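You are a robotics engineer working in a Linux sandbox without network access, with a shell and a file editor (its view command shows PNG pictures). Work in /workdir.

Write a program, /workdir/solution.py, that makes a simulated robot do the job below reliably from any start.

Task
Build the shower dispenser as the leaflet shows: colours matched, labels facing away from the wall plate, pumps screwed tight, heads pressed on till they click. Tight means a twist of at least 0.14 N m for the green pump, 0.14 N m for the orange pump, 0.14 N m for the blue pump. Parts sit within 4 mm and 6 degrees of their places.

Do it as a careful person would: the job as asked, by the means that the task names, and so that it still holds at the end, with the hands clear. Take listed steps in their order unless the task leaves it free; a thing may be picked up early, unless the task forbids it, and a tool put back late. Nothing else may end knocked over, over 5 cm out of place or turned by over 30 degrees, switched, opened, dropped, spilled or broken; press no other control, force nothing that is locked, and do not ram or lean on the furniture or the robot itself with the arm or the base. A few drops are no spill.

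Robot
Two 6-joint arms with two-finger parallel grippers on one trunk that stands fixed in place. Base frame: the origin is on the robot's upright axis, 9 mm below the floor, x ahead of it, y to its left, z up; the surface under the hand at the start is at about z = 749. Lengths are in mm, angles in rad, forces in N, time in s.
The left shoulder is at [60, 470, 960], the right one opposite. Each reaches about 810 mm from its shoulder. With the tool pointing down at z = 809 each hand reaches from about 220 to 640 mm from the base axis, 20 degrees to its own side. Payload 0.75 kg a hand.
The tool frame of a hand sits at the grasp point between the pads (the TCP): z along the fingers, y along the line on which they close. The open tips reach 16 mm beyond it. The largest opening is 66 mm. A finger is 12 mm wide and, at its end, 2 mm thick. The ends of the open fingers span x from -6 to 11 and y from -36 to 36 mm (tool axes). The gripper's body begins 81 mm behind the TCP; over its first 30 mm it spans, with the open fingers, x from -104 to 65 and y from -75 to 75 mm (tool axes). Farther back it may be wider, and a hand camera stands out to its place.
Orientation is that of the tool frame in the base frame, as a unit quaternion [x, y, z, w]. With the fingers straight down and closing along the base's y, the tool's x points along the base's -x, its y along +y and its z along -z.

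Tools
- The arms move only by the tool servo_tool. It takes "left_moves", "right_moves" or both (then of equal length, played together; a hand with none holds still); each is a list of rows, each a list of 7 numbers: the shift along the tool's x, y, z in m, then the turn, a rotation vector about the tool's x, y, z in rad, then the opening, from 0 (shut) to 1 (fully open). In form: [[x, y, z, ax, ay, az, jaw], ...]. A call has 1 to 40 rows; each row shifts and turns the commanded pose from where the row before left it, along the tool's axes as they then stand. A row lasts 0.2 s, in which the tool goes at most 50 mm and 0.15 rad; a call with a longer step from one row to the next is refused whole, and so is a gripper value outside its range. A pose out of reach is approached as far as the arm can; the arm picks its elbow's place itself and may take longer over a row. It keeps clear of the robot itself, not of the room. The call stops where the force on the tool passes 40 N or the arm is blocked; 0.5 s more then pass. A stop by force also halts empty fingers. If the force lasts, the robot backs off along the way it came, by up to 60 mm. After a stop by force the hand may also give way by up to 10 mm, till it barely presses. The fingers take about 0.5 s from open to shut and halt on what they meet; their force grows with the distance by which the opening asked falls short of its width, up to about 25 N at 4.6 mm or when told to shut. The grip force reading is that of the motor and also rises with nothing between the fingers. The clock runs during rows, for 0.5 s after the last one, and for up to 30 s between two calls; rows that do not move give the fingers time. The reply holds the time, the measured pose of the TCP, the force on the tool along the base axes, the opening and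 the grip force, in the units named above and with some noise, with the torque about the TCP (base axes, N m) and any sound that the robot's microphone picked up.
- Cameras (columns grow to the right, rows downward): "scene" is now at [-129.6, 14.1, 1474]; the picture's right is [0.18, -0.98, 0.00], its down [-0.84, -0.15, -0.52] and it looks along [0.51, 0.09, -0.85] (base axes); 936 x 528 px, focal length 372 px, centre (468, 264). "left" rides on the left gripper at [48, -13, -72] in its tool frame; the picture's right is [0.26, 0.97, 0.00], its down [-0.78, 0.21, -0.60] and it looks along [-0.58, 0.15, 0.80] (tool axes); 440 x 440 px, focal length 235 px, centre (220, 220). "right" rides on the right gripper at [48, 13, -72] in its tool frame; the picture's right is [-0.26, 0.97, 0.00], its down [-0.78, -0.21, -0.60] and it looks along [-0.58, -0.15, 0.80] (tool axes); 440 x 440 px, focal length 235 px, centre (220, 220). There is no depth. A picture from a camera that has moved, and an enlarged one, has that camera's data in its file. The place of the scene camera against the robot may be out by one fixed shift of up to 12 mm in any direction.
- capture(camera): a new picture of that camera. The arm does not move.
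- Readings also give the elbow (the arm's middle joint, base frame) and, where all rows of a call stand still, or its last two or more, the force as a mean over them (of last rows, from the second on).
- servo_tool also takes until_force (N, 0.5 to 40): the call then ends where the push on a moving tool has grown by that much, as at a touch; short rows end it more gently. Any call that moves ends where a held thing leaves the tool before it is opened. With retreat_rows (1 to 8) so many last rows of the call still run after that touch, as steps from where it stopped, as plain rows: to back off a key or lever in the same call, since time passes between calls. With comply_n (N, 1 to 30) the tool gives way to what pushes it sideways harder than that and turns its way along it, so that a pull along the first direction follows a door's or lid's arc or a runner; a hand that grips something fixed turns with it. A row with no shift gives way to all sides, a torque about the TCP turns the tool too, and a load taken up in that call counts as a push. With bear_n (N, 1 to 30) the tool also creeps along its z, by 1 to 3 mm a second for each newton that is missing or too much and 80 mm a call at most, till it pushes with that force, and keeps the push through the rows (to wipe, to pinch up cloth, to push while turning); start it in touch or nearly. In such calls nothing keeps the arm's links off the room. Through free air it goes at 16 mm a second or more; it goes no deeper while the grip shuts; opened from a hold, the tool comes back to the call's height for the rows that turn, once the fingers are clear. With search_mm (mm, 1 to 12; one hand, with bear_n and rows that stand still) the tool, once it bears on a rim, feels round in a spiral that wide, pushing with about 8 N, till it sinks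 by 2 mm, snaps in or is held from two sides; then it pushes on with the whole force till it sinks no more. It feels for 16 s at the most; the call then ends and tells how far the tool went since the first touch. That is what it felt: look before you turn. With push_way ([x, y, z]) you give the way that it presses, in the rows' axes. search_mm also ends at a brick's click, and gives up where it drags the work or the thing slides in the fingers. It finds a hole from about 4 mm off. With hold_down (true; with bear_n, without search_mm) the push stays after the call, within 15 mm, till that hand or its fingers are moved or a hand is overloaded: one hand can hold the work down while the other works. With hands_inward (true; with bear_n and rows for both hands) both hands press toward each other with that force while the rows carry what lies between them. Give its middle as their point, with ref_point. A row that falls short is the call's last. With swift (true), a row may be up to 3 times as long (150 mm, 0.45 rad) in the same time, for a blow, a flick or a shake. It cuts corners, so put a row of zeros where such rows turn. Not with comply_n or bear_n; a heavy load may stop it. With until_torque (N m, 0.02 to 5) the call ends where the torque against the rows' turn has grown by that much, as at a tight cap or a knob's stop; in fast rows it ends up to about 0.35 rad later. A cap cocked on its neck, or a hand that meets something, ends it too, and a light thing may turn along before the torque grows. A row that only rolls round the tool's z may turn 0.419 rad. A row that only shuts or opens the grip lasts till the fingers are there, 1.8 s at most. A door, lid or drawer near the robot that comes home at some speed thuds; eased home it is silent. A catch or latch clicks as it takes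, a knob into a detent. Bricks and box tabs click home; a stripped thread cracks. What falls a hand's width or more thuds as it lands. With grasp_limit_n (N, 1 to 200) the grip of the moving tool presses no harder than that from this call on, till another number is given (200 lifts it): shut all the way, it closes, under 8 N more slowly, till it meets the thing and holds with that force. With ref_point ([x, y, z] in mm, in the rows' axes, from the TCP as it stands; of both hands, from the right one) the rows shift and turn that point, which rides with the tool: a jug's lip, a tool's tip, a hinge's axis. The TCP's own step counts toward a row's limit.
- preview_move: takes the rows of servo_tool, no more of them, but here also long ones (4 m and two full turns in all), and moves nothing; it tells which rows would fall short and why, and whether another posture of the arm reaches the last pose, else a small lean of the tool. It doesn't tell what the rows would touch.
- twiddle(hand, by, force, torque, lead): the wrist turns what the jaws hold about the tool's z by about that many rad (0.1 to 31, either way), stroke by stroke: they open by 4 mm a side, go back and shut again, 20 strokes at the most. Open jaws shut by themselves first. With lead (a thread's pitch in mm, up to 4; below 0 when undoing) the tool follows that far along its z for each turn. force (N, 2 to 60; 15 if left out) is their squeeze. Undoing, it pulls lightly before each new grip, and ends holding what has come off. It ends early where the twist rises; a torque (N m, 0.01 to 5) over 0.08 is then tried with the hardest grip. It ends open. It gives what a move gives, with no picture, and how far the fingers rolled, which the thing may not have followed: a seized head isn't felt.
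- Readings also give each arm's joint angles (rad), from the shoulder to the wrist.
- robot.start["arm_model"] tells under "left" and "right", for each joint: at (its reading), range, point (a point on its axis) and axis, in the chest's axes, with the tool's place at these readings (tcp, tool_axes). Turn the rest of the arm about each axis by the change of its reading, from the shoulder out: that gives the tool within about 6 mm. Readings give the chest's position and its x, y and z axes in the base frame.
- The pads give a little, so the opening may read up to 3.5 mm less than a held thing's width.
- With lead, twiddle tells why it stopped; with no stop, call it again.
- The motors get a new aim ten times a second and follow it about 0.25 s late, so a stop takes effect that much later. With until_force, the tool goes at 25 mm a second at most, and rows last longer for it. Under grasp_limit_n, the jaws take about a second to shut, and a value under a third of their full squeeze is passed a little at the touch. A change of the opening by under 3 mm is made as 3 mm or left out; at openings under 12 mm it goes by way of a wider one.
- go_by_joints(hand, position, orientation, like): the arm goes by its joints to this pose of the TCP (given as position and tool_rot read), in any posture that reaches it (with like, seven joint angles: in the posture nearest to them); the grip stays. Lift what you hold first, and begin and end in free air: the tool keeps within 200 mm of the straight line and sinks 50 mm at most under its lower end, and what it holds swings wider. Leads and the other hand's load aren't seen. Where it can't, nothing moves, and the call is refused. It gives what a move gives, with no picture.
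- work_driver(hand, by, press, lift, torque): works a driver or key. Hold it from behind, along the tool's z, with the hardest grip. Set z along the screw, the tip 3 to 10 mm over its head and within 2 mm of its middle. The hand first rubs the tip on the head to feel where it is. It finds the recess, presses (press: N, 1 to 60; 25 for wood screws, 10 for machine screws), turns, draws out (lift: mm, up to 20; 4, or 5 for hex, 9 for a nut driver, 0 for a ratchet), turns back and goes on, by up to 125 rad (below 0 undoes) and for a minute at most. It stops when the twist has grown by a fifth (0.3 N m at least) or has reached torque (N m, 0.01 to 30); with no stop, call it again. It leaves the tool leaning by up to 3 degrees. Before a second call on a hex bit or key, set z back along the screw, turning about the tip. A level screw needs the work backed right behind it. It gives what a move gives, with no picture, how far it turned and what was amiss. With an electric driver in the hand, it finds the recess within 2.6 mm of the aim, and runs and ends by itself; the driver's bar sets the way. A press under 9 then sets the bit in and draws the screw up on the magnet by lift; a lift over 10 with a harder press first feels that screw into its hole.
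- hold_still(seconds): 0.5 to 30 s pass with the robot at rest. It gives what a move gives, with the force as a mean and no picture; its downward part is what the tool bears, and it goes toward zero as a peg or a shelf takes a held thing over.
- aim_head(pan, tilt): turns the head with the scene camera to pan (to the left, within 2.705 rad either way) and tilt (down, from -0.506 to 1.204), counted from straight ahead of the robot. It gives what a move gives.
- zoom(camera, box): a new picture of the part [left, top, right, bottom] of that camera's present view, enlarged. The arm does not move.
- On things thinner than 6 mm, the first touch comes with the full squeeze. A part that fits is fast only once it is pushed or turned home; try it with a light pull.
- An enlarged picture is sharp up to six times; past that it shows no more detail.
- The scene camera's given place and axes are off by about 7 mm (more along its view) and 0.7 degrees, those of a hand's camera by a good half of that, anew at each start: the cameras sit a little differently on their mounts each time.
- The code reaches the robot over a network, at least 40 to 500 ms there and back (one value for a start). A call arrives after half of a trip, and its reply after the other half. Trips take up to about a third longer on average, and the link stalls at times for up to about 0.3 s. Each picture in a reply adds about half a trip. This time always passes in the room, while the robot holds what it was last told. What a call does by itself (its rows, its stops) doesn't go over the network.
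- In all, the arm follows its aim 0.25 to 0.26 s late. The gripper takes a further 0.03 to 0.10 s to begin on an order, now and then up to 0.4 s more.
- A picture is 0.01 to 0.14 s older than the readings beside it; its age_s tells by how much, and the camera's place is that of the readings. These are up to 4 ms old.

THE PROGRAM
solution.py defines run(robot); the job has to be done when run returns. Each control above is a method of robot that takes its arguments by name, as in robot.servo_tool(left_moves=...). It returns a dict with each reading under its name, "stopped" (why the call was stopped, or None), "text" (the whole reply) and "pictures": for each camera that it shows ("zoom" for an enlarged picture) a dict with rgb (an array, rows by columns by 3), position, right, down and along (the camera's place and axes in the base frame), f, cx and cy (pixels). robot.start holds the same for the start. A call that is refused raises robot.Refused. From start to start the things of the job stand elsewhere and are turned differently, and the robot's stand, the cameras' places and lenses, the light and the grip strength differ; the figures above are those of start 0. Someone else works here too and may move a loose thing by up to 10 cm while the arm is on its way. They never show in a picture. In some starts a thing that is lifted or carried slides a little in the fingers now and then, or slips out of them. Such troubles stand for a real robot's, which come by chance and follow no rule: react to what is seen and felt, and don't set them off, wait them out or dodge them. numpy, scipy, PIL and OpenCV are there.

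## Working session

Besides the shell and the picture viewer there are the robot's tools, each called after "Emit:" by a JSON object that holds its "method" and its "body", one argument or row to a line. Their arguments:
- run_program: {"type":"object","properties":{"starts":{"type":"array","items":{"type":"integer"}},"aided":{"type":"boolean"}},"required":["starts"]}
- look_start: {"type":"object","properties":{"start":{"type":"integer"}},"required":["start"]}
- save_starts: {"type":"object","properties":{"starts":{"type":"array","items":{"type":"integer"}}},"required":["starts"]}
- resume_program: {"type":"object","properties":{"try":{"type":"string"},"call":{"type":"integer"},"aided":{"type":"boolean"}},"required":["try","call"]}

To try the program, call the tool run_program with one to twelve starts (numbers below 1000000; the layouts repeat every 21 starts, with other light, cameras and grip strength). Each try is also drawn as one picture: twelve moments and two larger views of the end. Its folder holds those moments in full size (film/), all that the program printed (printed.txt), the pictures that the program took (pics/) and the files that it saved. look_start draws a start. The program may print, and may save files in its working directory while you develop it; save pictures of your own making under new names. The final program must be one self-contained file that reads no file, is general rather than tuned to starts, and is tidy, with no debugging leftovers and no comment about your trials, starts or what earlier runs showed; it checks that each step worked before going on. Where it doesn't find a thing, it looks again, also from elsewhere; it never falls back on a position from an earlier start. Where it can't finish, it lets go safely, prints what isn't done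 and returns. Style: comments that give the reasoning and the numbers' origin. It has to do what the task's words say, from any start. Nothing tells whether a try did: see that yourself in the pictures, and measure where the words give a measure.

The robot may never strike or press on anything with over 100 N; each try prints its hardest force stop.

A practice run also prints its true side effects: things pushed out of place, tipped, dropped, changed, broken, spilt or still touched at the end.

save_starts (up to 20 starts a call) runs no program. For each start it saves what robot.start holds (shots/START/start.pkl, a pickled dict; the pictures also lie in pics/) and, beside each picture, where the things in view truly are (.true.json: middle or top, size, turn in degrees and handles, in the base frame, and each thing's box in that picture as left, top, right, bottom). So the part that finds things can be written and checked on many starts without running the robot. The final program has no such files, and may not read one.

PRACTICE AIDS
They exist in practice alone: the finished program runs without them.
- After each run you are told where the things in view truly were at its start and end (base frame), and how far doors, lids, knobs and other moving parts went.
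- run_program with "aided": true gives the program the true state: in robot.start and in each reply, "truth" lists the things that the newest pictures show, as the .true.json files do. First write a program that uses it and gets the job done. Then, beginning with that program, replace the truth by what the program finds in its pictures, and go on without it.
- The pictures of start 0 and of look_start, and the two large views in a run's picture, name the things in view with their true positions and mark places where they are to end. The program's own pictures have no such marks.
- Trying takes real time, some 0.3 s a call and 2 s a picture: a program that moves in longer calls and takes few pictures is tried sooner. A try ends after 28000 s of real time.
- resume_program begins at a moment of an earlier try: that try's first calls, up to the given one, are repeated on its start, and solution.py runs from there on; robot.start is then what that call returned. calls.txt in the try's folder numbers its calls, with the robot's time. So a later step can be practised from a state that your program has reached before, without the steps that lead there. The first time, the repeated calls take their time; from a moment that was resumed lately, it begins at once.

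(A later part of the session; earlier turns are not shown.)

```bash
cd /workdir && cat src/30_vision.py
```

```text
# ---------------------------------------------------------------------------------------------
# Fitting a shape to a picture. Poses here are in the camera's frame: x right, y down, z along.
# ---------------------------------------------------------------------------------------------

BRIGHT, GREY = 0, 4  # picture signals besides the three colours, which keep their own numbers
# How much bluer than the beige table each colourless material looks (log of blue over yellow).
# Shadows and glints hardly change this, which makes it the best sign of metal and white parts.
GREYNESS = np.array([0, 0, 0, 0, 0.07, 0.14, 0.03, 0])
EDGE_SLOPE = np.array([0.04, 0.035, 0.05, 0.05, 0.009])  # change per pixel that counts as half an edge
DICE = np.random.default_rng(0)


def meets_balls(rays, balls):
    along = np.maximum(rays @ balls[:, :3].T, 0)
    return ((balls[:, :3] ** 2).sum(1) - along ** 2 < balls[:, 3] ** 2).any(-1)


class Picture:
    """A picture in units of the table's colour, which takes out exposure and colour cast.

    fingers are balls, in the camera's frame, round what shows of the hand that carries the camera.
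    """

    def __init__(self, balanced, focal, centre, fingers=None):
        self.focal, self.centre = focal, np.array(centre) - 0.5
        trace("raw", self, balanced, focal, centre, fingers)
        self.size = np.array(balanced.shape[1::-1])
        r, g, b = cv2.split(cv2.GaussianBlur(balanced, (0, 0), 0.8) + np.float32(0.04))
        level = (r + g + b) / 3
        grey = np.clip(cv2.GaussianBlur(np.log(2 * b / (r + g)), (0, 0), 0.6), -0.1, 0.3)
        # Each colour's signal is about zero on that plastic, lit or shaded, and lower on everything else.
        self.signals = [np.log(level), 0.66 * g - (r + b) / 2, 0.42 * r - (g + b) / 2, 0.48 * b - (r + g) / 2, grey]
        self.label = np.full(level.shape, TABLE, np.uint8)
        self.label[grey > 0.04] = WHITE
        self.label[grey > 0.10] = METAL
        robot = (level < 0.33) | (grey > 0.05) if fingers is None else self._cover(fingers)
        self.label[robot & (level < 0.58)] = BLACK
        self.label[(g > 1.15 * r + 0.03) & (g > 1.04 * b + 0.01)] = GREEN
        self.label[(r > 1.2 * g + 0.04) & (g > 1.05 * b)] = ORANGE
        self.label[(b > 1.45 * r + 0.05) & (b > 1.2 * g + 0.02)] = BLUE
        self._responses = {}

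    def _cover(self, balls):
        coarse = self.size // 4
        met = meets_balls(self.rays(grid(np.arange(coarse[1]), np.arange(coarse[0]))[:, ::-1] * 4 + 1.5), balls)
        return cv2.resize(met.reshape(coarse[::-1]).astype(np.uint8), self.size.tolist()) > 0

    def pixels(self, points):
        return points[..., :2] / np.maximum(points[..., 2:], 1) * self.focal + self.centre

    def rays(self, pixels):
        return unit(np.c_[(pixels - self.centre) / self.focal, np.ones(len(pixels))])

    def label_at(self, pixels):
        """What each pixel shows; beyond the picture's rim it counts as hidden, like the robot's black."""
        whole = np.rint(pixels).astype(int)
        inside = np.clip(whole, 0, self.size - 1)
        return np.where((whole == inside).all(-1), self.label[inside[..., 1], inside[..., 0]], BLACK)

    def response(self, signal, octant):
        """How clearly (0 to 255) a signal steps up in one of eight directions, at every pixel."""
        if signal not in self._responses:
            gx, gy = (cv2.Sobel(self.signals[signal], cv2.CV_32F, k, 1 - k, scale=1 / 8) for k in (1, 0))
            scale = 255 / (gx * gx + gy * gy + np.float32(EDGE_SLOPE[signal] ** 2))
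            near = np.ones((5, 5), np.uint8)
            if signal in COLOURS:
                own = (self.label == signal).astype(np.uint8)
                scale *= cv2.morphologyEx(own, cv2.MORPH_GRADIENT, near)
            else:
                scale *= cv2.erode((self.label != BLACK).astype(np.uint8), near)
            along = [gx * float(np.cos(a)) + gy * float(np.sin(a)) for a in full_circle(8)]
            self._responses[signal] = [
                (np.maximum(along[k] ** 2 - along[k - 2] ** 2 / 2, 0) * scale
                 * ((along[k] > 0) | (signal == BRIGHT))).astype(np.uint8) for k in range(8)]
        return self._responses[signal][octant]


def cast_scene(items, rays):
    """Distance, material, face and item number that each ray meets among (shape, pose) items."""
    depth = np.full(len(rays), FAR)
    material, face, owner = np.full(len(rays), TABLE), np.full(len(rays), -1), np.full(len(rays), -1)
    for number, (shape, T) in enumerate(items):
        middle = carry(T, shape.middle)
        near = np.flatnonzero(middle @ middle - (rays @ middle) ** 2 < shape.reach ** 2)
        if len(near):
            d, m, f = shape.cast(inverse(T)[:3, 3], rays[near] @ T[:3, :3])
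            first = d < depth[near]
            hit = near[first]
            depth[hit], material[hit], face[hit], owner[hit] = d[first], m[first], f[first], number
    return depth, material, face, owner


def grazed(T, rays, face):
    """Which rays meet a box's flat face nearly edge on, where it mirrors its surroundings and loses its colour."""
    return (face < 3) & (abs((rays * T.T[face % 3, :3]).sum(-1)) < 0.2)


class Outline:
    """The edge samples of a shape that should show, with the step in the picture that each expects."""

    def __init__(self, picture, shape, T, others=()):
        self.picture = picture
        points, tangents = carry(T, shape.points), shape.tangents @ T[:3, :3].T
        graze = np.clip(1 - (shape.radii / np.linalg.norm(points, axis=1)) ** 2, 0.01, 1)[:, None]
        points = points * graze + unit(np.cross(tangents, points)) * shape.radii[:, None] * np.sqrt(graze)
        pixels = picture.pixels(points)
        framed = (points[:, 2] > 20) & ((pixels > 3) & (pixels < picture.size - 4)).all(1)
        points, tangents, radii = points[framed], tangents[framed], shape.radii[framed]
        normals = unit(np.cross(tangents, points))

        # Rays to a sample and just to either side of it tell whether it is in view and parts two surfaces.
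        # Two more, farther aside, tell whether the colours there are wide enough to be made out.
        pixel = points[:, 2:] / picture.focal
        gap = np.maximum(0.6, 0.8 * pixel)
        rays = unit(np.vstack([points + aside * normals for aside in (-gap, gap, 0, -2.6 * pixel, 2.6 * pixel)]))
        depth, material, face, owner = (a.reshape(5, -1) for a in cast_scene([(shape, T), *others], rays))
        colours = np.where(material <= BLUE, material, TABLE)
        slack = 6 * gap[:, 0] + abs(radii) / 2
        in_front, own = depth < np.linalg.norm(points, axis=1) - slack, owner[:2] == 0
        in_view = own.any(0) & ~in_front[2] & (own | ~in_front[:2]).all(0)
        in_view &= (material != BLACK).all(0) | colours.any(0)
        in_view &= (colours[:2] == colours[3:]).all(0) | (pixel[:, 0] < 0.25)
        fold = (abs(depth[0] - depth[1]) > slack) | (owner[0] != owner[1]) | ((face[0] != face[1]) & (radii == 0))
        # The folds of sheet metal lie too close together to be told apart at less than a pixel a mm.
        keep = in_view & ((material[0] != material[1]) | (fold & ((material[0] <= WHITE) | (gap[:, 0] < 0.8))))

        points, material, own = points[keep], material[:2, keep], own[:, keep]
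        self.pixels, self.normals = picture.pixels(points), unit(normals[keep, :2])
        self.scale = picture.focal / points[:, 2]  # pixels per mm
        self.outward, self.colours = 1.0 * own[0] - own[1], colours[:2, keep]
        a, b = material
        cases = [(a == b) | (material >= METAL).all(0), self.colours[1] > 0, self.colours[0] > 0]
        self.signal = np.select(cases, [BRIGHT, b, a], GREY)
        self.sign = np.select(cases, [1, 1, -1], np.sign(GREYNESS[b] - GREYNESS[a]))
        self.any_colour = own & grazed(T, unit(points), face[:2, keep])
        doubtful = [cases[0] | self.any_colour.any(0), (material == METAL_SIDE).any(0), self.signal == GREY]
        length = np.linalg.norm(np.cross(tangents[keep], unit(points)), axis=1)  # less than 1 if foreshortened
        self.trust = np.select(doubtful, [0.3, 0.4, 0.7], 1) * np.minimum(1.3 * length, 1)
        # How far each sample moves in the picture (u and v) with a twist of the shape.
        rows = np.concatenate([np.tile(np.eye(2), (len(points), 1, 1)), -(points[:, :2] / points[:, 2:])[..., None]], 2)
        rows = rows @ T[:3, :3] * self.scale[:, None, None]
        self.motion = np.concatenate([rows, np.cross(carry(inverse(T), points)[:, None], rows)], 2)

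    def __len__(self):
        return len(self.pixels)

    def steps(self, reach):
        """Offsets along each sample's normal at which a fitting step lies, and how well it fits (0 to 1)."""
        offsets = np.arange(-reach - 3, reach + 4)
        line = self.pixels[:, None] + offsets[:, None] * self.normals[:, None]
        profile = np.zeros(line.shape[:2])
        for signal, aside in itertools.product(np.unique(self.signal), (-1.5, 0, 1.5)):
            own = self.signal == signal
            at = (line[own] + aside * (self.normals[own, None, ::-1] * (1, -1))).astype(np.float32)
            profile[own] += cv2.remap(self.picture.signals[signal], at, None, cv2.INTER_LINEAR) / 3
        slope = (profile[:, 3:-1] - profile[:, 1:-3]) / 2 * self.sign[:, None]
        slope = np.where((self.signal == BRIGHT)[:, None], abs(slope), slope)
        before, here, after = slope[:, :-2], slope[:, 1:-1], slope[:, 2:]
        peak = (here >= before) & (here > after) & (here > 0)
        fine = np.where(peak, (after - before) / (2 * np.maximum(2 * here - before - after, 1e-9)), 0)
        label = self.picture.label_at(line)
        label = np.where((label == WHITE) | (label == METAL), TABLE, label)
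        sides = (([label[:, :-6], label[:, 6:]] == self.colours[..., None]) | self.any_colour[..., None]).all(0)
        # A step in colour is the smaller the deeper the shade.
        shade = np.exp(self.picture.signals[BRIGHT][tuple(self.pixels.astype(int).T[::-1])])
        half = EDGE_SLOPE[self.signal] * np.where(np.isin(self.signal, list(COLOURS)), np.clip(shade, 0.3, 1), 1)
        return offsets[3:-3] + fine, peak * sides * here ** 2 / (here ** 2 + half[:, None] ** 2)

    def uncovered(self):
        """Which samples have no black of the robot beside them."""
        beside = self.pixels + np.array([-3, 3])[:, None, None] * self.normals
        return (self.picture.label_at(beside) != BLACK).all(0)


class EdgeField:
    """Edge responses in a window of a picture, widened by a tolerance, for scoring many guesses at once."""

    def __init__(self, picture, low, high, tolerance):
        self.picture, self.tolerance, self.maps = picture, max(1, int(round(tolerance))), {}
        self.low = np.clip(low, 0, picture.size - 3).astype(int)
        self.high = np.clip(high, self.low + 3, picture.size).astype(int)

    def _map(self, signal, octant):
        if (signal, octant) not in self.maps:
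            window = self.picture.response(signal, octant)[self.low[1]:self.high[1], self.low[0]:self.high[0]]
            width = 2 * self.tolerance + 1
            wide = cv2.blur(cv2.dilate(window, np.ones((width, width), np.uint8)), (width, width))
            self.maps[signal, octant] = np.pad(wide, 1)
        return self.maps[signal, octant]

    def score(self, outline, displacements):
        """Summed response for each guess; displacements is guesses x (samples or 1) x 2, in pixels."""
        way = outline.normals * outline.sign[:, None]
        keys = outline.signal * 8 + np.rint(np.arctan2(way[:, 1], way[:, 0]) * 4 / np.pi).astype(int) % 8
        at = np.clip((displacements + (outline.pixels - self.low + 1.5)).astype(np.int32), 0, self.high - self.low + 1)
        total = np.zeros(len(at))
        for key in np.unique(keys):
            own = keys == key
            total += self._map(*divmod(key, 8))[at[:, own, 1], at[:, own, 0]] @ outline.trust[own]
        return total / 255


class Fit:
    """The pose near a guess, within its covariance, at which a shape's outline meets the picture's edges.

    quality (0 to 1) is the share of the outline that was met, less any wrong colour inside it, and
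    seen is the length of outline that could be judged. info and pull are the evidence in information
    form, for the twist from the guess.
    """

    def __init__(self, picture, shape, guess, covariance, others):
        self.picture, self.shape, self.guess, self.others = picture, shape, guess, others
        self.covariance = covariance + np.diag([1e-3] * 3 + [1e-7] * 3)
        self.twist, self.quality, self.seen = np.zeros(6), 0.0, 0.0
        if self._search() and self._refine():
            self.quality *= self._colour_agreement() ** 2

    @property
    def pose(self):
        return self.guess @ from_twist(self.twist)

    @property
    def surprise(self):
        """The squared distance from the guess, in standard deviations."""
        return self.twist @ np.linalg.solve(self.covariance, self.twist)

    def evidence(self, covariance):
        """Twice the log likelihood of what was seen, had the guess had this covariance."""
        gain = np.eye(6) + covariance @ self.info
        return self.pull @ np.linalg.solve(gain, covariance @ self.pull) - np.linalg.slogdet(gain)[1]

    def _outline(self):
        outline = Outline(self.picture, self.shape, self.pose, self.others)
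        return outline if len(outline) >= 10 else None

    def _search(self):
        """Draws guesses from an ever narrower cloud until the edges are within a pixel or two."""
        root, inverse_covariance = np.linalg.cholesky(self.covariance) * 1.3, np.linalg.inv(self.covariance)
        while outline := self._outline():
            blur = np.sqrt(((outline.motion @ root) ** 2).sum(2).mean())
            if blur < max(1.5, 0.4 * outline.scale.mean()):
                return True
            changes = np.vstack([np.zeros(6), DICE.normal(size=(700, 6)) @ root.T])
            field = EdgeField(self.picture, outline.pixels.min(0) - 4 * blur, outline.pixels.max(0) + 4 * blur,
                              min(0.35 * blur, 5 * outline.scale.mean()))
            score = field.score(outline, np.tensordot(changes, outline.motion, (1, 2))) / outline.trust.sum()
            twists = self.twist + changes
            self.twist = twists[np.argmax(score - 0.002 * (twists @ inverse_covariance * twists).sum(1))]
            root = root * 0.45
        return False

    def _refine(self):
        """Least squares on the nearest fitting steps, with a narrowing tolerance against false ones."""
        prior = np.linalg.inv(self.covariance)
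        for widths in ((5, 4, 3), (2.5, 2, 1.5), (1.3, 1.2, 1.2)):
            outline = self._outline()
            if not outline:
                return False
            noise = np.hypot(0.45, 0.15 * outline.scale)  # half a pixel, and the models' own 0.15 mm
            offsets, strength = outline.steps(int(2 * widths[0] * noise.mean()) + 1)
            rows = (outline.normals[..., None] * outline.motion).sum(1) / noise[:, None]
            offsets, change = offsets / noise[:, None], np.zeros(6)
            swell = outline.outward[:, None] * (np.isin(outline.signal, list(COLOURS))[:, None] == (True, False))
            for width in widths:
                match = strength * np.exp(-((offsets - (rows @ change)[:, None]) / width) ** 2 / 2)
                target = (match * offsets).sum(1) / (match.sum(1) + 1e-9)
                weight = outline.trust * match.sum(1) / (match.sum(1) + 0.1)
                # Neighbouring samples err together, so a whole outline counts as 25 measurements at most. Blur
                # may swell or shrink its coloured and its grey stretches by half the noise, whatever the pose.
                share = weight / (1 + weight.sum() / 25)
                weighted, swelling = rows.T * share, swell.T * share
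                weighted -= weighted @ swell @ np.linalg.solve(swelling @ swell + 4 * np.eye(2), swelling)
                self.info = weighted @ rows
                self.pull = weighted @ target + self.info @ self.twist
                change = np.linalg.solve(self.info + prior, self.pull) - self.twist
            self.twist = self.twist + change
        judged = outline.uncovered() | (weight > 0.5 * outline.trust)
        self.seen = outline.trust[judged].sum() * min(self.shape.spacing, 4)
        self.quality = weight[judged].sum() / (outline.trust[judged].sum() + 1)
        return True

    def _colour_agreement(self):
        """Share of the shape's area that shows the colour it should; this tells which way a label faces."""
        corners = np.clip(self.picture.pixels(carry(self.pose, self.shape.corners)), 0, self.picture.size - 1)
        pixels = grid(*np.linspace(corners.min(0), corners.max(0), 28).T)
        rays = self.picture.rays(pixels)
        _, material, face, owner = cast_scene([(self.shape, self.pose), *self.others], rays)
        label = self.picture.label_at(pixels + grid((-1, 1), (-1, 1))[:, None])
        judged = (owner == 0) & (label != BLACK).all(0) & (material != METAL_SIDE) & ~grazed(self.pose, rays, face)
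        agree = np.where(material <= BLUE, label == material, ~np.isin(label, list(COLOURS))).any(0)
        return (agree[judged].sum() + 2) / (judged.sum() + 3)
```

```bash
cd /workdir && cat src/40_kinematics.py src/50_world.py src/55_parts.py
```

```text
# ---------------------------------------------------------------------------------------------
# Arm kinematics. Link lengths and joint ranges are those of robot.start["arm_model"], whose third
# joint is a dummy; the six others are waist, shoulder, elbow, forearm roll, wrist pitch and roll.
# ---------------------------------------------------------------------------------------------

UPPER_ARM, UPPER_ARM_KINK, FOREARM, HAND = 305.85, 0.19596, 300.0, 199.8
# The ranges keep a margin, and keep the elbow and the wrist bent, away from their singular postures.
JOINT_LOW = np.array([-1.3, -1.1, 0.42, -2.8, 0.25, -2.92])
JOINT_HIGH = np.array([1.6, 1.17, 2.9, 2.8, 2.12, 2.92])


def chain(side, q):
    """Points and axes of the six joints, and the tool's pose, by the nominal model (side: right 1, left -1)."""
    waist = shift(60, -470 * side, 960) @ turn("z", side * q[0])
    elbow = waist @ turn("y", q[1] + UPPER_ARM_KINK) @ shift(z=UPPER_ARM) @ turn("y", q[2] - UPPER_ARM_KINK)
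    wrist = elbow @ shift(z=FOREARM) @ turn("z", side * q[3])
    tool = wrist @ turn("y", q[4]) @ turn("z", side * q[5]) @ shift(z=HAND)
    points = np.array([T[:3, 3] for T in (waist, waist, elbow, wrist, wrist, wrist)])
    axes = np.array([side * waist[:3, 2], waist[:3, 1], waist[:3, 1],
                     side * wrist[:3, 2], wrist[:3, 1], side * tool[:3, 2]])
    return points, axes, tool


def joints_for(side, tools):
    """Joint angles for tool poses (one or an array) by the nominal model; out of reach, the arm points at them."""
    wrist = tools[..., :3, 3] - HAND * tools[..., :3, 2] - (60, -470 * side, 960)
    span = np.minimum(np.linalg.norm(wrist, axis=-1), UPPER_ARM + FOREARM - 2)
    waist = np.arctan2(wrist[..., 1], wrist[..., 0])
    lift = np.arccos(np.clip((UPPER_ARM ** 2 + span ** 2 - FOREARM ** 2) / (2 * UPPER_ARM * span), -1, 1))
    bend = np.arccos(np.clip((span ** 2 - UPPER_ARM ** 2 - FOREARM ** 2) / (2 * UPPER_ARM * FOREARM), -1, 1))
    shoulder = np.arccos(unit(wrist)[..., 2]) - lift
    cw, sw, cp, sp = (f(a)[..., None] for a in (waist, shoulder + bend) for f in (np.cos, np.sin))
    outward = cw * tools[..., 0, :3] + sw * tools[..., 1, :3]
    x = cp * outward - sp * tools[..., 2, :3]
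    y = cw * tools[..., 1, :3] - sw * tools[..., 0, :3]
    z = sp * outward + cp * tools[..., 2, :3]
    return np.stack([side * waist, shoulder - UPPER_ARM_KINK, bend + UPPER_ARM_KINK,
                     side * np.arctan2(y[..., 2], x[..., 2]), np.arccos(np.clip(z[..., 2], -1, 1)),
                     side * np.arctan2(z[..., 1], -z[..., 0])], -1)


def within_range(q):
    return ((q > JOINT_LOW) & (q < JOINT_HIGH)).all(-1)


def limited(q):
    """The nearest angles that the joints can take, using up the ranges' margins."""
    return np.clip(q, JOINT_LOW - 0.08, JOINT_HIGH + 0.04)


def weight_torques(side, q):
    """Torque (N m) of the arm's own weight on each joint, taking 0.8 kg for each of its three links."""
    points, axes, tool = chain(side, q)
    middles = ((points[1] + points[2]) / 2, (points[2] + points[3]) / 2, carry(tool, (-10, 0, -110)))
    torques = np.zeros(6)
    for middle, joints in zip(middles, (2, 3, 6)):
        arm = (middle - points) / 1000
        torques[:joints] += 7.8 * (arm[:, 0] * axes[:, 1] - arm[:, 1] * axes[:, 0])[:joints]
    return torques


# ---------------------------------------------------------------------------------------------
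# The map: one Kalman filter over the parts' poses and the errors of arms and cameras.
# Its frame is the base frame, levelled with the table.
# ---------------------------------------------------------------------------------------------

FREE = 1e3  # a standard deviation that leaves a direction open


class Filter:
    """Holds the joint covariance; each node keeps its own mean and owns a slice of the state."""

    SIZE = 162  # two arms of 24 numbers, and 6 each for three cameras, the table and 15 things

    def __init__(self):
        self.nodes, self.used, self.covariance = [], 0, np.zeros((self.SIZE, self.SIZE))

    def add(self, node, sigma):
        node.slot = slice(self.used, self.used + len(sigma))
        node.rows = np.eye(self.SIZE)[node.slot]
        self.covariance[node.slot, node.slot] = np.diag(np.square(sigma))
        self.used += len(sigma)
        self.nodes.append(node)

    def doubt(self, rows):
        return rows @ self.covariance @ rows.T

    def update(self, rows, info, pull):
        """Takes in evidence, in information form, on the six quantities rows @ state."""
        gain = self.covariance @ rows.T @ np.linalg.inv(np.eye(6) + info @ self.doubt(rows))
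        self.covariance -= gain @ info @ rows @ self.covariance
        self.covariance = (self.covariance + self.covariance.T) / 2
        for node in self.nodes:
            node.nudge(gain[node.slot] @ pull)

    def redefine(self, slot, rows):
        """From now on the state's slot stands for rows @ state."""
        change = np.eye(self.SIZE)
        change[slot] = rows
        self.covariance = change @ self.covariance @ change.T

    def loosen(self, part, sigma, frame=None):
        """The part, with all that rides on it, may have moved by sigma along and about a frame's axes."""
        rows = part.rows.T @ part.stirred(part.pivot if frame is None else frame, sigma)
        self.covariance += rows @ rows.T

    def reset(self, part, holder, local, sigma):
        """Forgets where the part was, and puts it at this pose on a holder, or, with none, in the map."""
        part.local, part.holder = local, holder
        self.redefine(part.slot, 0 * part.rows)
        self.covariance[part.slot, part.slot] = np.diag(part.shows * sigma) ** 2

    def hand_over(self, node, holder):
        """From now on the node rides with this holder, or, with none, stays where it is."""
        T, rows = relative(node, holder) if holder else node.locate()
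        self.redefine(node.slot, rows)
        node.local, node.holder = T, holder

    def pin(self, node, reference, wanted, sigma):
        """The node is at this pose in the reference's frame, within sigma along and about that frame's axes."""
        T, rows = relative(node, reference)
        axes = upright_axes(T) / sigma
        self.update(rows, axes @ axes.T, axes @ axes.T @ to_twist(inverse(T) @ wanted))


def relative(node, reference):
    """Pose of a node in another's frame, and the rows that give its error twist from the state."""
    (T, rows), (base, base_rows) = node.locate(), reference.locate()
    T = inverse(base) @ T
    return T, rows - adjoint(inverse(T)) @ base_rows


class Body:
    """A node with a pose of its own: in the map, or on its holder, which is a hand or the part that it sits on."""

    def __init__(self, kalman, local, sigma):
        self.local, self.holder = local, None
        kalman.add(self, sigma)

    def nudge(self, twist):
        self.local = self.local @ from_twist(twist)

    def locate(self):
        if self.holder is None:
            return self.local, self.rows
        T, rows = self.holder.locate()
        return T @ self.local, self.rows + adjoint(inverse(self.local)) @ rows

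    @property
    def pose(self):
        return self.holder.pose @ self.local if self.holder else self.local


class ArmModel:
    """Where an arm's tool truly is, given the joint angles that are read.

    The errors are an offset and a give under load for each joint, and a twist of the whole arm. Against
    measured poses these leave about 0.4 mm and 0.1 degrees; that rest, the play, is drawn anew as the arm moves.
    """

    OFFSET, GIVE, BASE, PLAY = (slice(k, k + 6) for k in range(0, 24, 6))
    PLAY_SIGMA = np.array([0.4] * 3 + [0.002] * 3)

    def __init__(self, kalman, side, q):
        self.kalman, self.side, self.q, self.errors = kalman, side, q, np.zeros(24)
        self.shoulder = shift(60, -470 * side, 960)
        self._located = None
        kalman.add(self, np.r_[0.015, 0.02, 0.02, 0.03, 0.03, 0.04, 0, 0.002, 0.004, 0.012, 0.012, 0,
                               [7] * 3, [0.004] * 3, self.PLAY_SIGMA])

    def nudge(self, change):
        self.errors, self._located = self.errors + change, None

    def _base(self):
        return self.shoulder @ from_twist(self.errors[self.BASE]) @ inverse(self.shoulder)

    def _bend(self, q):
        return self.errors[self.OFFSET] + self.errors[self.GIVE] * weight_torques(self.side, q)

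    def true_chain(self, q):
        """True joint points and tool pose at the read angles q."""
        points, _, tool = chain(self.side, q + self._bend(q))
        return carry(self._base(), points), self._base() @ tool @ from_twist(self.errors[self.PLAY])

    def locate(self):
        if self._located is None:
            points, axes, tool = chain(self.side, self.q + self._bend(self.q))
            screws = adjoint(inverse(tool)) @ np.c_[np.cross(points, axes), axes].T
            rows = np.c_[screws, screws * weight_torques(self.side, self.q),
                         adjoint(inverse(tool) @ self.shoulder), np.eye(6)]
            self._located = self.true_chain(self.q)[1], rows @ self.rows
        return self._located

    @property
    def pose(self):
        return self.locate()[0]

    def solve(self, tools):
        """The angles to be read with the tool truly at these poses; for an array, the give is taken as it is now."""
        q = joints_for(self.side, inverse(self._base()) @ tools @ inverse(from_twist(self.errors[self.PLAY])))
        return q - self._bend(q - self._bend(q) if q.ndim == 1 else self.q)

    def moved_to(self, q):
        kept = np.exp(-np.linalg.norm(q - self.q) / 0.5 - 0.03)
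        slot = slice(self.slot.stop - 6, self.slot.stop)
        self.kalman.redefine(slot, kept * self.rows[self.PLAY])
        self.kalman.covariance[slot, slot] += np.diag(self.PLAY_SIGMA ** 2) * (1 - kept ** 2)
        self.errors[self.PLAY] *= kept
        self.q, self._located = q, None


# ---------------------------------------------------------------------------------------------
# The things on the table
# ---------------------------------------------------------------------------------------------

# Standard deviations of a thing's pose about a way of resting, along and about the table's axes.
FLAT = np.array([FREE, FREE, 0.1, 0.001, 0.001, FREE])
PROPPED = np.array([FREE, FREE, 10, 0.2, 0.2, FREE])


def resting(shape, rotation):
    """The shape so turned, with its lowest point on the table."""
    return shift(z=-carry(rotation, shape.skin)[:, 2].min()) @ rotation


class Part(Body):
    """rests lists the ways the part can lie on the table, the usual one first."""

    def __init__(self, kalman, kind, material, shape, rests=(np.eye(4),), anchor=None):
        super().__init__(kalman, np.eye(4), np.zeros(6))
        self.kind, self.material, self.shape = kind, material, shape
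        self.name = f"{COLOURS[material]} {kind}" if material in COLOURS else kind
        self.rests = [resting(shape, rotation) for rotation in rests]
        self.anchor = shape.middle if anchor is None else np.array(anchor)  # the middle of its coloured patch
        self.round = kind in ("collar", "pump")
        self.shows = np.r_[np.ones(5), 0 if self.round else 1]
        self.known, self.movable = False, kind != "rack"  # the rack is bolted down

    def without_spin(self, covariance):
        """No picture shows a round part's turn about its axis, so that turn is kept as it is."""
        return covariance * np.outer(self.shows, self.shows)

    def stirred(self, frame, sigma):
        """A root of the covariance that comes of moving it by sigma along and about a frame's axes."""
        return self.shows[:, None] * adjoint(inverse(self.pose) @ frame) * sigma

    @property
    def in_hand(self):
        return isinstance(self.holder, ArmModel)

    @property
    def footing(self):
        """The lowest part of the stack that it sits on."""
        return self.holder.footing if isinstance(self.holder, Part) else self

    @property
    def pivot(self):
        """The frame about which it moves unseen: the hand that holds it, or the map's axes at its anchor."""
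        return self.holder.pose @ shift(TIP_SIDE, 0, 10) if self.in_hand else shift(*carry(self.pose, self.anchor))

    @property
    def item(self):
        return self.shape, self.pose

    def surroundings(self, margin):
        """The corners, in the map, of a box round the part."""
        return carry(self.pose, self.shape.corners + margin * CUBE)


def make_parts(kalman):
    """All things, large before small: what is found early explains the patches that it covers."""
    on_side = [turn("y", np.pi / 2) @ turn("z", a) for a in full_circle(4)]
    parts = [Part(kalman, "bottle", c, bottle_shape(c), [np.eye(4), *on_side]) for c in COLOURS]
    parts += [Part(kalman, "rack", WHITE, rack_shape(), anchor=(0, 0, 120)),
              Part(kalman, "bracket", METAL, bracket_shape()),
              Part(kalman, "plate", METAL, plate_shape())]
    # A pump lies on its cap and the end of its tube, which slopes it by 0.13 rad.
    parts += [Part(kalman, "pump", c, pump_shape(c), [turn("y", np.pi / 2 - 0.13)], (0, 0, 10)) for c in COLOURS]
    parts += [Part(kalman, "collar", c, collar_shape(c)) for c in COLOURS]
    # A head that has fallen over lies on its side, rolled by 0.2 rad onto its spout, or on its top.
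    fallen = [turn("y", side * np.pi / 2) @ turn("z", side * 0.2) for side in (-1, 1)] + [turn("y", np.pi)]
    parts += [Part(kalman, "head", c, head_shape(c), [np.eye(4), *fallen]) for c in COLOURS]
    return {(part.kind, part.material): part for part in parts}
```

```bash
cd /workdir && cat src/60_sight.py src/65_arm.py
```

```text
# ---------------------------------------------------------------------------------------------
# Looking
# ---------------------------------------------------------------------------------------------

GOOD_FIT, FAIR_FIT = 0.55, 0.42  # the quality that a part needs when found anew, and right where it is expected
DECK = block_shape((-300, -640, 700), (185, 640, 833), BLACK)  # the plate on which the arms stand
LEAFLET = block_shape((0, -450, 0), (150, 300, 310), WHITE)
# How far a thing may have moved since it was last seen: untouched, touched, shoved, and in the fingers.
STILL = np.array([0.15, 0.15, 0.03, 3e-4, 3e-4, 0.001])
TOUCHED = np.array([2.5, 2.5, 0.1, 0.002, 0.002, 0.05])
MOVED = np.array([10, 10, 0.3, 0.005, 0.005, 0.2])
GRIPPED = np.array([1.5, 0.3, 1.5, 0.004, 0.05, 0.015])
SLIPPED = np.array([5, 1.5, 7, 0.02, 0.25, 0.1])


def camera_pose(data):
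    u, _, v = np.linalg.svd(np.c_[data["right"], data["down"], data["along"]])
    return pose(u @ v, data["position"])


class Camera(Body):
    def __init__(self, kalman, name, data, local, sigma, holder=None):
        super().__init__(kalman, local, sigma)
        self.name, self.holder = name, holder
        self.focal, self.centre = data["f"], np.array([data["cx"], data["cy"]])
        self.size = np.array(data["rgb"].shape[1::-1])
        self.tint = None  # the table's colour as this camera shows it, at unit brightness
        self.opening = FULL_OPENING

    def pixels(self, points):
        points = carry(inverse(self.pose), points)
        return points[..., :2] / np.maximum(points[..., 2:], 10) * self.focal + self.centre

    def fingers(self, opening):
        """Balls in a hand camera's frame that cover what it sees of its own hand."""
        balls = hand_balls(opening)
        balls = np.c_[carry(inverse(self.local), balls[:, :3]), balls[:, 3] + 2]
        return balls[np.linalg.norm(balls[:, :3], axis=1) > 1.3 * balls[:, 3]]

    def framed(self, points):
        """Which points, given in a hand camera's frame, are in its picture and not behind the open fingers."""
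        inside = abs(points[:, :2]).max(1) * self.focal < points[:, 2] * self.size[0] / 2.1
        return inside & ~meets_balls(unit(points), self.fingers(FULL_OPENING))


class Sight:
    """Takes pictures and keeps the map in step with them."""

    def __init__(self, robot, kalman):
        self.robot, self.kalman = robot, kalman
        self.table = Body(kalman, shift(z=741), [0, 0, 10, 0, 0, 0])
        self.parts = make_parts(kalman)
        self.table_rim = None
        self.scene = None

    def known(self):
        return [part for part in self.parts.values() if part.known]

    def loose(self):
        return [part for part in self.known() if part.movable and part.holder is None]

    def on_plane(self, camera, rays, height=0.0):
        """Where rays of a camera meet the level plane at this height above the table."""
        T = camera.pose
        rays = rays @ T[:3, :3].T
        return T[:3, 3] + rays * (self.table.pose[2, 3] + height - T[2, 3]) / np.minimum(rays[:, 2:], -1e-3)

    def inside_rim(self, points):
        """How far inside the table's rim each point lies."""
        along = unit(np.roll(self.table_rim, -1, 0) - self.table_rim)
        offset = points[..., None, :2] - self.table_rim
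        return (along[:, 0] * offset[..., 1] - along[:, 1] * offset[..., 0]).min(-1)

    def _balance(self, camera, data):
        """The picture divided by the table's colour in it."""
        rgb = data["rgb"].astype(np.float32)
        small = cv2.blur(rgb, (5, 5))[2::6, 2::6] + 1
        v, u = grid(np.arange(small.shape[0]), np.arange(small.shape[1])).T * 6 + 2
        x, y, _ = self.on_plane(camera, np.c_[u - data["cx"], v - data["cy"], np.full(len(u), data["f"])]).T
        level = small.mean(2).ravel()
        tints = small.reshape(-1, 3) / level[:, None]
        # In front of the robot, most of what is bright and pale is table.
        likely = (abs(x - 470) < 220) & (abs(y) < 450) & (level > 60) & (np.ptp(tints, axis=1) < 0.6)
        if camera.tint is None:
            camera.tint = np.median(tints[likely], 0)
        alike = (abs(tints - camera.tint).max(1) < 0.025) & (level > 50)
        if (alike & likely).mean() > 0.15:
            camera.tint = np.median(tints[alike & likely], 0)
        brightness = np.percentile(level[alike], 60) if alike.mean() > 0.03 else 140
        return rgb / (camera.tint * brightness).astype(np.float32)

    def _zoom(self, camera, low, high):
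        box = [int(v) for v in (*low, *high)]
        return self.robot.zoom(camera=camera.name, box=box)["pictures"]["zoom"]

    def picture(self, camera, points=None):
        """A new picture, enlarged (five times at most) to frame these points of the map."""
        size = camera.size
        if points is not None:
            pixels = np.clip(camera.pixels(points), 0, camera.size)
            size = camera.size * np.clip(((np.ptp(pixels, axis=0) + 24) / camera.size).max(), 0.2, 1)
        if size[0] > 0.9 * camera.size[0]:
            data = self.robot.capture(camera=camera.name)["pictures"][camera.name]
        else:
            low = np.clip((pixels.min(0) + pixels.max(0) - size) / 2, 0, camera.size - size)
            data = self._zoom(camera, low, low + size)
        return Picture(self._balance(camera, data), data["f"], (data["cx"], data["cy"]),
                       camera.fingers(camera.opening) if camera.holder else None)

    def aim_scene_camera(self):
        """Points the head at the table, once and for all, and finds the table's rim."""
        self.robot.aim_head(pan=0, tilt=0.85)
        data = self.robot.capture(camera="scene")["pictures"]["scene"]
        self.scene = Camera(self.kalman, "scene", data, camera_pose(data), [7, 7, 9, 0.01, 0.01, 0.01])
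        picture = Picture(self._balance(self.scene, data), data["f"], (data["cx"], data["cy"]))
        pixels = grid(np.arange(picture.size[1]), np.arange(picture.size[0]))[:, ::-1]
        points = self.on_plane(self.scene, picture.rays(pixels))
        top = (picture.label == TABLE) & (abs(picture.signals[GREY]) < 0.05) & (picture.signals[BRIGHT] > -0.4)
        top &= (points[:, 0] < 800).reshape(top.shape)
        top = cv2.morphologyEx(cv2.medianBlur(top.astype(np.uint8), 3), cv2.MORPH_OPEN, np.ones((5, 5), np.uint8))
        _, patch, stats, _ = cv2.connectedComponentsWithStats(top)
        largest = points[patch.ravel() == 1 + stats[1:, cv2.CC_STAT_AREA].argmax(), :2]
        self.table_rim = cv2.approxPolyDP(cv2.convexHull(largest.astype(np.float32)), 6, True)[:, 0].astype(float)

    def panorama(self):
        """The whole table from the scene camera, put together from six pictures enlarged three times."""
        camera, tile = self.scene, self.scene.size // 3
        corners = camera.pixels(np.array([(x, y, z) for x, z in ((190, 730), (800, 1020)) for y in (-680, 680)]))
        low, high = np.clip([corners.min(0), corners.max(0) - tile], 0, camera.size - tile)
        origin = np.floor(np.minimum(low, high))
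        size = tuple(3 * int(v) for v in np.maximum(low, high) + tile - origin)
        centre = 3 * (camera.centre - origin)
        total = np.zeros((size[1], size[0], 4), np.float32)
        for corner in grid(np.linspace(low[0], high[0], 3), np.linspace(low[1], high[1], 2)):
            data = self._zoom(camera, corner, corner + tile)
            # Weights that fade towards each tile's rim leave no seams to be taken for edges.
            fade = np.outer(*(np.minimum(np.arange(n) + 1, n - np.arange(n)) for n in data["rgb"].shape[:2]))
            layer = np.dstack([self._balance(camera, data) * fade[..., None], fade]).astype(np.float32)
            scale = 3 * camera.focal / data["f"]
            offset = centre - 0.5 - scale * (np.array([data["cx"], data["cy"]]) - 0.5)
            total += cv2.warpAffine(layer, np.c_[np.eye(2) * scale, offset], size)
        return Picture(total[..., :3] / np.maximum(total[..., 3:], 1e-3), 3 * camera.focal, centre)

    def unhidden(self, eye, points, *ignored):
        """Which points have none of the known things between them and the eye."""
        view = shift(*-eye)
        items = [(DECK, view)] + [(part.shape, view @ part.pose) for part in self.known() if part not in ignored]
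        return cast_scene(items, unit(points - eye))[0] > np.linalg.norm(points - eye, axis=1) - 3

    def _others(self, camera, part):
        view = inverse(camera.pose)
        return [(DECK, view)] + [(other.shape, view @ other.pose) for other in self.known() if other is not part]

    def follow(self, camera, picture, part, stirs=(STILL, MOVED)):
        """Fits a part near its place in the map, and takes a good fit in. Returns True if it is there,
        False if it clearly is not, and None if the picture cannot tell.

        stirs are ever wider doubts about how far it has moved; the map takes over the first that explains it.
        """
        guess, rows = relative(part, camera)
        if part.kind == "rack":
            return True
        if picture.focal < 0.55 * np.linalg.norm(carry(guess, part.anchor)):  # pixels a mm
            return None
        others, doubt, best, missing = self._others(camera, part), self.kalman.doubt(rows), None, True
        for sigma in stirs:
            root = part.stirred(part.footing.pivot, sigma)
            fit = Fit(picture, part.shape, guess, doubt + root @ root.T, others)
            trace("follow", camera, picture, part, fit)
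            missing &= fit.seen > 40 and fit.quality < 0.3
            needed = FAIR_FIT if sigma is stirs[0] else max(GOOD_FIT, best[0].quality + 0.08 if best else 0)
            if fit.seen > 40 and fit.quality > needed and fit.surprise < 22:  # chance leaves 1 in 1000 above 22
                best = fit, sigma, root @ root.T
            if fit.seen <= 40 or (best and (sigma is STILL or fit.quality > 0.68)):
                break
        if best is None:
            return False if missing else None
        fit, sigma, stir = best
        share = max((0.17, 0.45, 1), key=lambda share: fit.evidence(doubt + share ** 2 * stir))
        self.kalman.loosen(part.footing, share * sigma)
        self.kalman.update(rows, fit.info, fit.pull)
        return True

    def _patches(self, camera, picture, part):
        """Boxes round the patches of the part's material, over the table, that no known thing explains."""
        mask = cv2.morphologyEx((picture.label == part.material).astype(np.uint8), cv2.MORPH_OPEN,
                                np.ones((3, 3), np.uint8))[::2, ::2].copy()
        v, u = np.nonzero(mask)
        rays = picture.rays(2.0 * np.c_[u, v])
        inside = np.maximum(*(self.inside_rim(self.on_plane(camera, rays, h)) for h in (0, part.anchor[2]))) > -40
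        mask[v[~inside], u[~inside]] = 0
        v, u, rays = v[inside], u[inside], rays[inside]
        material = cast_scene(self._others(camera, part), rays)[1]
        explained = np.zeros_like(mask)
        explained[v, u] = material == part.material if part.material in COLOURS else material != TABLE
        mask[cv2.dilate(explained, np.ones((5, 5), np.uint8)) > 0] = 0
        mask = cv2.morphologyEx(mask, cv2.MORPH_CLOSE, np.ones((5, 5), np.uint8))
        _, _, stats, middles = cv2.connectedComponentsWithStats(mask)
        distance = np.linalg.norm(self.on_plane(camera, picture.rays(2 * middles)) - camera.pose[:3, 3], axis=1)
        area = stats[:, cv2.CC_STAT_AREA] * (2 * distance / picture.focal) ** 2
        # A patch under a tenth of the part's usual area is too little to tell what it is.
        least = 40 if part.kind in ("collar", "pump", "head") else 500
        order = [k for k in np.argsort(-area) if k > 0 and area[k] > least][:8]
        return [(2.0 * stats[k, :2], 2.0 * (stats[k, :2] + stats[k, 2:4])) for k in order]

    def clues(self, camera, picture, part):
        """The places on the table at which the part's material shows unexplained."""
        middles = np.reshape([(low + high) / 2 for low, high in self._patches(camera, picture, part)], (-1, 2))
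        return self.on_plane(camera, picture.rays(middles), 12)

    def _guesses(self, camera, picture, part, rests):
        """For each patch, way of resting and heading: the best place of the part's outline, and its score."""
        view, guesses = inverse(camera.pose), []
        headings = {"collar": 1, "head": 24, "bottle": 24}.get(part.kind, 72)
        for patch, (low, high) in enumerate(self._patches(camera, picture, part)):
            middle = (low + high)[None] / 2
            scale = picture.focal / carry(view, self.on_plane(camera, picture.rays(middle)))[0, 2]
            tolerance = (4 if part.shape.reach > 100 else 2.5) * scale
            half = np.minimum(0.35 * (high - low), 100 * scale) + 0.3 * min(part.shape.reach, 60) * scale
            shifts = grid(*(np.arange(-h, h, max(tolerance, h / 14)) for h in half))
            margin = 2 * part.shape.reach * scale
            field = EdgeField(picture, low - margin, high + margin, tolerance)
            for rest, angle in itertools.product(rests, full_circle(headings)):
                lying = self.table.pose @ turn("z", angle) @ rest
                anchor, height = carry(lying, part.anchor), carry(rest, part.anchor)[2]

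                def placed(pixel):
                    return shift(*self.on_plane(camera, picture.rays(pixel), height)[0] - anchor) @ lying

                outline = Outline(picture, part.shape, view @ placed(middle))
                if len(outline) >= 10:
                    scores = field.score(outline, shifts[:, None]) / (outline.trust.sum() + 5)
                    guesses.append((scores.max(), patch, rest, placed(middle + shifts[scores.argmax()])))
        return sorted(guesses, key=lambda guess: -guess[0])

    def find(self, camera, picture, part, any_rest=False):
        """Searches the whole picture for a part, and enters it in the map if it is there."""
        view, others, tried, best = inverse(camera.pose), self._others(camera, part), [], None
        table, table_rows = relative(self.table, camera)
        for _, patch, rest, T in self._guesses(camera, picture, part, part.rests if any_rest else part.rests[:1]):
            same_patch = [old for old_patch, old in tried if old_patch == patch]
            if len(same_patch) >= 4 or any(np.linalg.norm(to_twist(inverse(T) @ old)[3:]) < 0.4 for old in same_patch):
                continue
            tried.append((patch, T))
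            camera_doubt = self.kalman.doubt(adjoint(inverse(T) @ self.table.pose) @ table_rows)
            for sigma in (PROPPED,) if part.kind == "pump" else (FLAT, PROPPED):
                doubt = spread(T, np.minimum(sigma, [3, 3, 3, 0.15, 0.15, 4 / part.shape.reach]))
                # Along the line of sight only the part's size tells where it is.
                sight = np.r_[unit(inverse(view @ T)[:3, 3]), 0, 0, 0]
                doubt += np.outer(sight, sight) * (camera_doubt[:3, :3].trace() + sigma[2] ** 2)
                doubt[3:, 3:] += camera_doubt[3:, 3:]
                fit = Fit(picture, part.shape, view @ T, part.without_spin(doubt), others)
                merit = fit.quality * fit.seen / (fit.seen + 15) - (0.1 if sigma is PROPPED else 0)
                if fit.quality > GOOD_FIT and fit.seen > 50 and (best is None or merit > best[0]):
                    best = merit, fit, rest, sigma
                trace("find", camera, picture, part, fit)
                if not 0.2 < fit.quality < 0.75:
                    break
            if len(tried) >= 7:
                break
        if best is None:
            return False
        _, fit, rest, sigma = best
        part.known = True
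        self.kalman.reset(part, None, camera.pose @ fit.pose, [50, 50, 50, 0.5, 0.5, 0.5])
        trust = 0.02 if part.kind == "rack" else 0.5  # the rack's model is only good enough to keep clear of it
        self.kalman.update(relative(part, camera)[1], trust * fit.info, trust * (fit.pull - fit.info @ fit.twist))
        self.lay(part, rest, sigma)
        trace("found", camera, picture, part, fit)
        return True

    def lay(self, part, rest, sigma):
        """Tells the map that the part rests on the table in this way."""
        T = inverse(self.table.pose) @ part.pose
        wanted = turn("z", heading(T @ inverse(rest))) @ rest
        wanted[:2, 3] = T[:2, 3]
        self.kalman.pin(part, self.table, wanted, sigma)


# ---------------------------------------------------------------------------------------------
# Moving an arm
# ---------------------------------------------------------------------------------------------

# A joint stops short of its aim by its friction, and sags under the arm's weight. These figures (rad,
# and rad per N m of weight_torques) were fitted to the readings of moves in free air.
FRICTION = np.array([2.0, 3.9, 3.0, 2.5, 2.8, 2.3]) / 1000
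LOAD_FRICTION = np.array([0, 1.45, 1.0, 0, 0, 0]) / 1000
SAG = np.array([0, 2.75, 2.0, 10, 7, 0]) / 1000
STIFFNESS = np.array([43, 265, 227, 10, 37, 10])  # N m per rad
ROW_SHIFT, ROW_TURN, MOST_ROWS = 49.0, 0.147, 40  # just within servo_tool's limits
FAST, SLOW, CREEP = 44.0, 14.0, 6.0               # mm per row
EMPTY = 1.2                                       # the thinnest thing to be gripped, the wall plate, reads 3 mm


class Setback(Exception):
    """A step went wrong in a way that a fresh look and another try may mend."""


def spaced(side, waypoints, pace):
    """Joint angles along straight lines between waypoints, pace mm of tool travel apart, easing in and out."""
    rows = [0.0]
    for a, b in zip(waypoints, waypoints[1:]):
        middle = (a + b) / 2
        rate = to_twist(inverse(chain(side, middle)[2]) @ chain(side, middle + (b - a) / 100)[2]) * 100
        turning = max(np.linalg.norm(rate[3:]), abs(b - a).max())
        rows.append(rows[-1] + 1e-6 + max(np.linalg.norm(rate[:3]), 320 * turning) / pace)
    count = int(rows[-1] + 2)
    steps = np.minimum(np.minimum(np.arange(count), np.arange(count)[::-1]) + 1, 3)
    marks = np.cumsum(steps) / steps.sum() * rows[-1]
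    return np.array([np.interp(marks, rows, column) for column in np.array(waypoints).T]).T


class Arm:
    """Turns wanted joint readings into servo_tool rows, and keeps the arm's model up to date."""

    def __init__(self, robot, kalman, name):
        self.robot, self.name, self.side = robot, name, 1 if name == "right" else -1
        self.reply, self.jaw = robot.start, robot.start[name + "_opening"]
        self.held = self.taken_at = None  # the part in the fingers, and the tool's pose when it was lifted
        self.model = ArmModel(kalman, self.side, self._angles())
        self.way, self.aim = np.zeros(6), self.q  # which way each joint last turned, and what it was told
        data = robot.capture(camera=name)["pictures"][name]
        mount = inverse(chain(self.side, self.q)[2]) @ camera_pose(data)
        self.camera = Camera(kalman, name, data, mount, [2.5, 2.5, 3.5, 0.006, 0.006, 0.006], self.model)

    @property
    def q(self):
        return self.model.q

    @property
    def opening(self):
        return self.reply[self.name + "_opening"]

    @property
    def twist(self):
        """The torque (N m) that the hand exerts clockwise about its fingers."""
        return -chain(self.side, self.q)[2][:3, 2] @ self.reply[self.name + "_wrist_torque"]

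    def _angles(self):
        """The joint readings, which are rounded to 1 mrad, sharpened by the finer reading of the position."""
        q = np.delete(self.reply[self.name + "_joint angles"], 2)
        points, axes, tool = chain(self.side, q)
        miss = self.reply[self.name + "_position"] - tool[:3, 3]
        return q + 0.7 * np.linalg.pinv(np.cross(axes, tool[:3, 3] - points).T) @ miss

    def _aim_for(self, q, push=0.0):
        """What to tell the joints so that they come to q, there pushing down with this force."""
        torques = weight_torques(self.side, q)
        points, axes, tool = chain(self.side, q)
        pushing = -push * np.cross(axes, tool[:3, 3] - points)[:, 2] / 1000
        way = np.clip(pushing / 0.5, -1, 1) if push else self.way
        return q + way * (FRICTION + LOAD_FRICTION * abs(torques - pushing)) - SAG * torques + pushing / STIFFNESS

    def take_reply(self, reply, touching=False):
        """Takes in the readings. Rows are steps from an aim that cannot be read; in free air the readings tell it."""
        self.reply = reply
        self.model.moved_to(self._angles())
        self.camera.opening = self.opening
        if reply["stopped"]:
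            self.aim = self.q
        elif not touching:
            self.aim = self._aim_for(self.q)

    def play(self, path, touching=False, pushes=0.0, **options):
        """Runs through these joint angles, a row each. Returns why the robot stopped, if it did."""
        rows, last = [], self.q
        for q, push in zip(path, np.broadcast_to(pushes, len(path))):
            moved = abs(q - last) > 5e-4
            self.way, last = np.where(moved, np.sign(q - last), self.way), np.where(moved, q, last)
            aim = self._aim_for(q, push)
            step = to_twist(inverse(chain(self.side, self.aim)[2]) @ chain(self.side, aim)[2])
            count = int(max(np.linalg.norm(step[:3]) / ROW_SHIFT, np.linalg.norm(step[3:]) / ROW_TURN)) + 1
            tools = [chain(self.side, between)[2] for between in np.linspace(self.aim, aim, count + 1)]
            for a, b in zip(tools, tools[1:]):
                step = to_twist(inverse(a) @ b)
                rows.append(np.r_[step[:3] / 1000, step[3:], self.jaw / FULL_OPENING].tolist())
            self.aim = aim
        for first in range(0, len(rows), MOST_ROWS):
            reply = self.robot.servo_tool(**{self.name + "_moves": rows[first:first + MOST_ROWS]}, **options)
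            if reply["stopped"]:
                break
        trace("play", self, path[-1], reply, touching)
        self.take_reply(reply, touching)
        return reply["stopped"]

    def move(self, waypoints, pace, touching=False):
        """Goes through these joint angles; any stop on the way is a setback."""
        if stopped := self.play(spaced(self.side, [self.q, *waypoints], pace), touching):
            raise Setback(f"the {self.name} arm was stopped: {stopped}")
        if self.held and self.opening < EMPTY:
            raise Setback(f"the {self.held.name} has left the fingers")

    def line_to(self, tool):
        """Waypoints, 15 mm apart, on the straight line to a true pose of the tool."""
        start = self.model.pose
        twist = to_twist(inverse(start) @ tool)
        shares = np.linspace(0, 1, int(np.linalg.norm(twist[:3]) / 15) + 2)[1:]
        return [limited(self.model.solve(start @ from_twist(share * twist))) for share in shares]

    def nearest(self, tool, point, wrist_only=False):
        """Joint angles that bring a point of the tool, and less exactly its attitude, to a pose close by.

        A big joint that turns back lands a millimetre off, so small corrections are left to the wrist.
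        """
        now, rows = self.model.locate()
        weigh = np.diag([1, 1, 0.4, 60, 60, 80]) @ adjoint(shift(*-carry(now, point)) @ now)
        effect, miss = weigh @ rows[:, self.model.slot][:, ArmModel.OFFSET], weigh @ to_twist(inverse(now) @ tool)
        options = []
        for used in itertools.product((0, not wrist_only), repeat=3):
            change = np.linalg.lstsq(effect * (*used, 1, 1, 1), miss, rcond=1e-4)[0]
            doubt = (change * self.way < -5e-4) * (0.6, 1.2, 1.2, 0.2, 0.2, 0)
            options.append((np.linalg.norm(np.r_[effect @ change - miss, doubt]), self.q + change))
        return min(options, key=lambda option: option[0])[1]

    def roll(self, angle):
        """Rolls the hand on from its present aim, whatever it bears on, and gives it a moment."""
        rows = [[0] * 5 + [step, self.jaw / FULL_OPENING] for step in (angle, 0)]
        self.aim = self.aim + self.side * angle * np.eye(6)[5]
        self.take_reply(self.robot.servo_tool(**{self.name + "_moves": rows}), touching=True)

    def set_jaw(self, opening):
        self.jaw = min(opening, FULL_OPENING)
        self.roll(0)

    def balls(self, q):
        """Balls in the map that cover the hand, its load and the forearm at these angles."""
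        points, tool = self.model.true_chain(q)
        balls = hand_balls(self.opening if self.held else max(self.opening, self.jaw))
        if self.held:
            skin = carry(self.held.local, self.held.shape.skin)
            balls = np.vstack([balls, np.c_[skin, np.zeros(len(skin))]])
        forearm = np.c_[np.linspace(points[3], points[2], 7), np.full(7, 42)]
        return np.vstack([np.c_[carry(tool, balls[:, :3]), balls[:, 3]], forearm])
```

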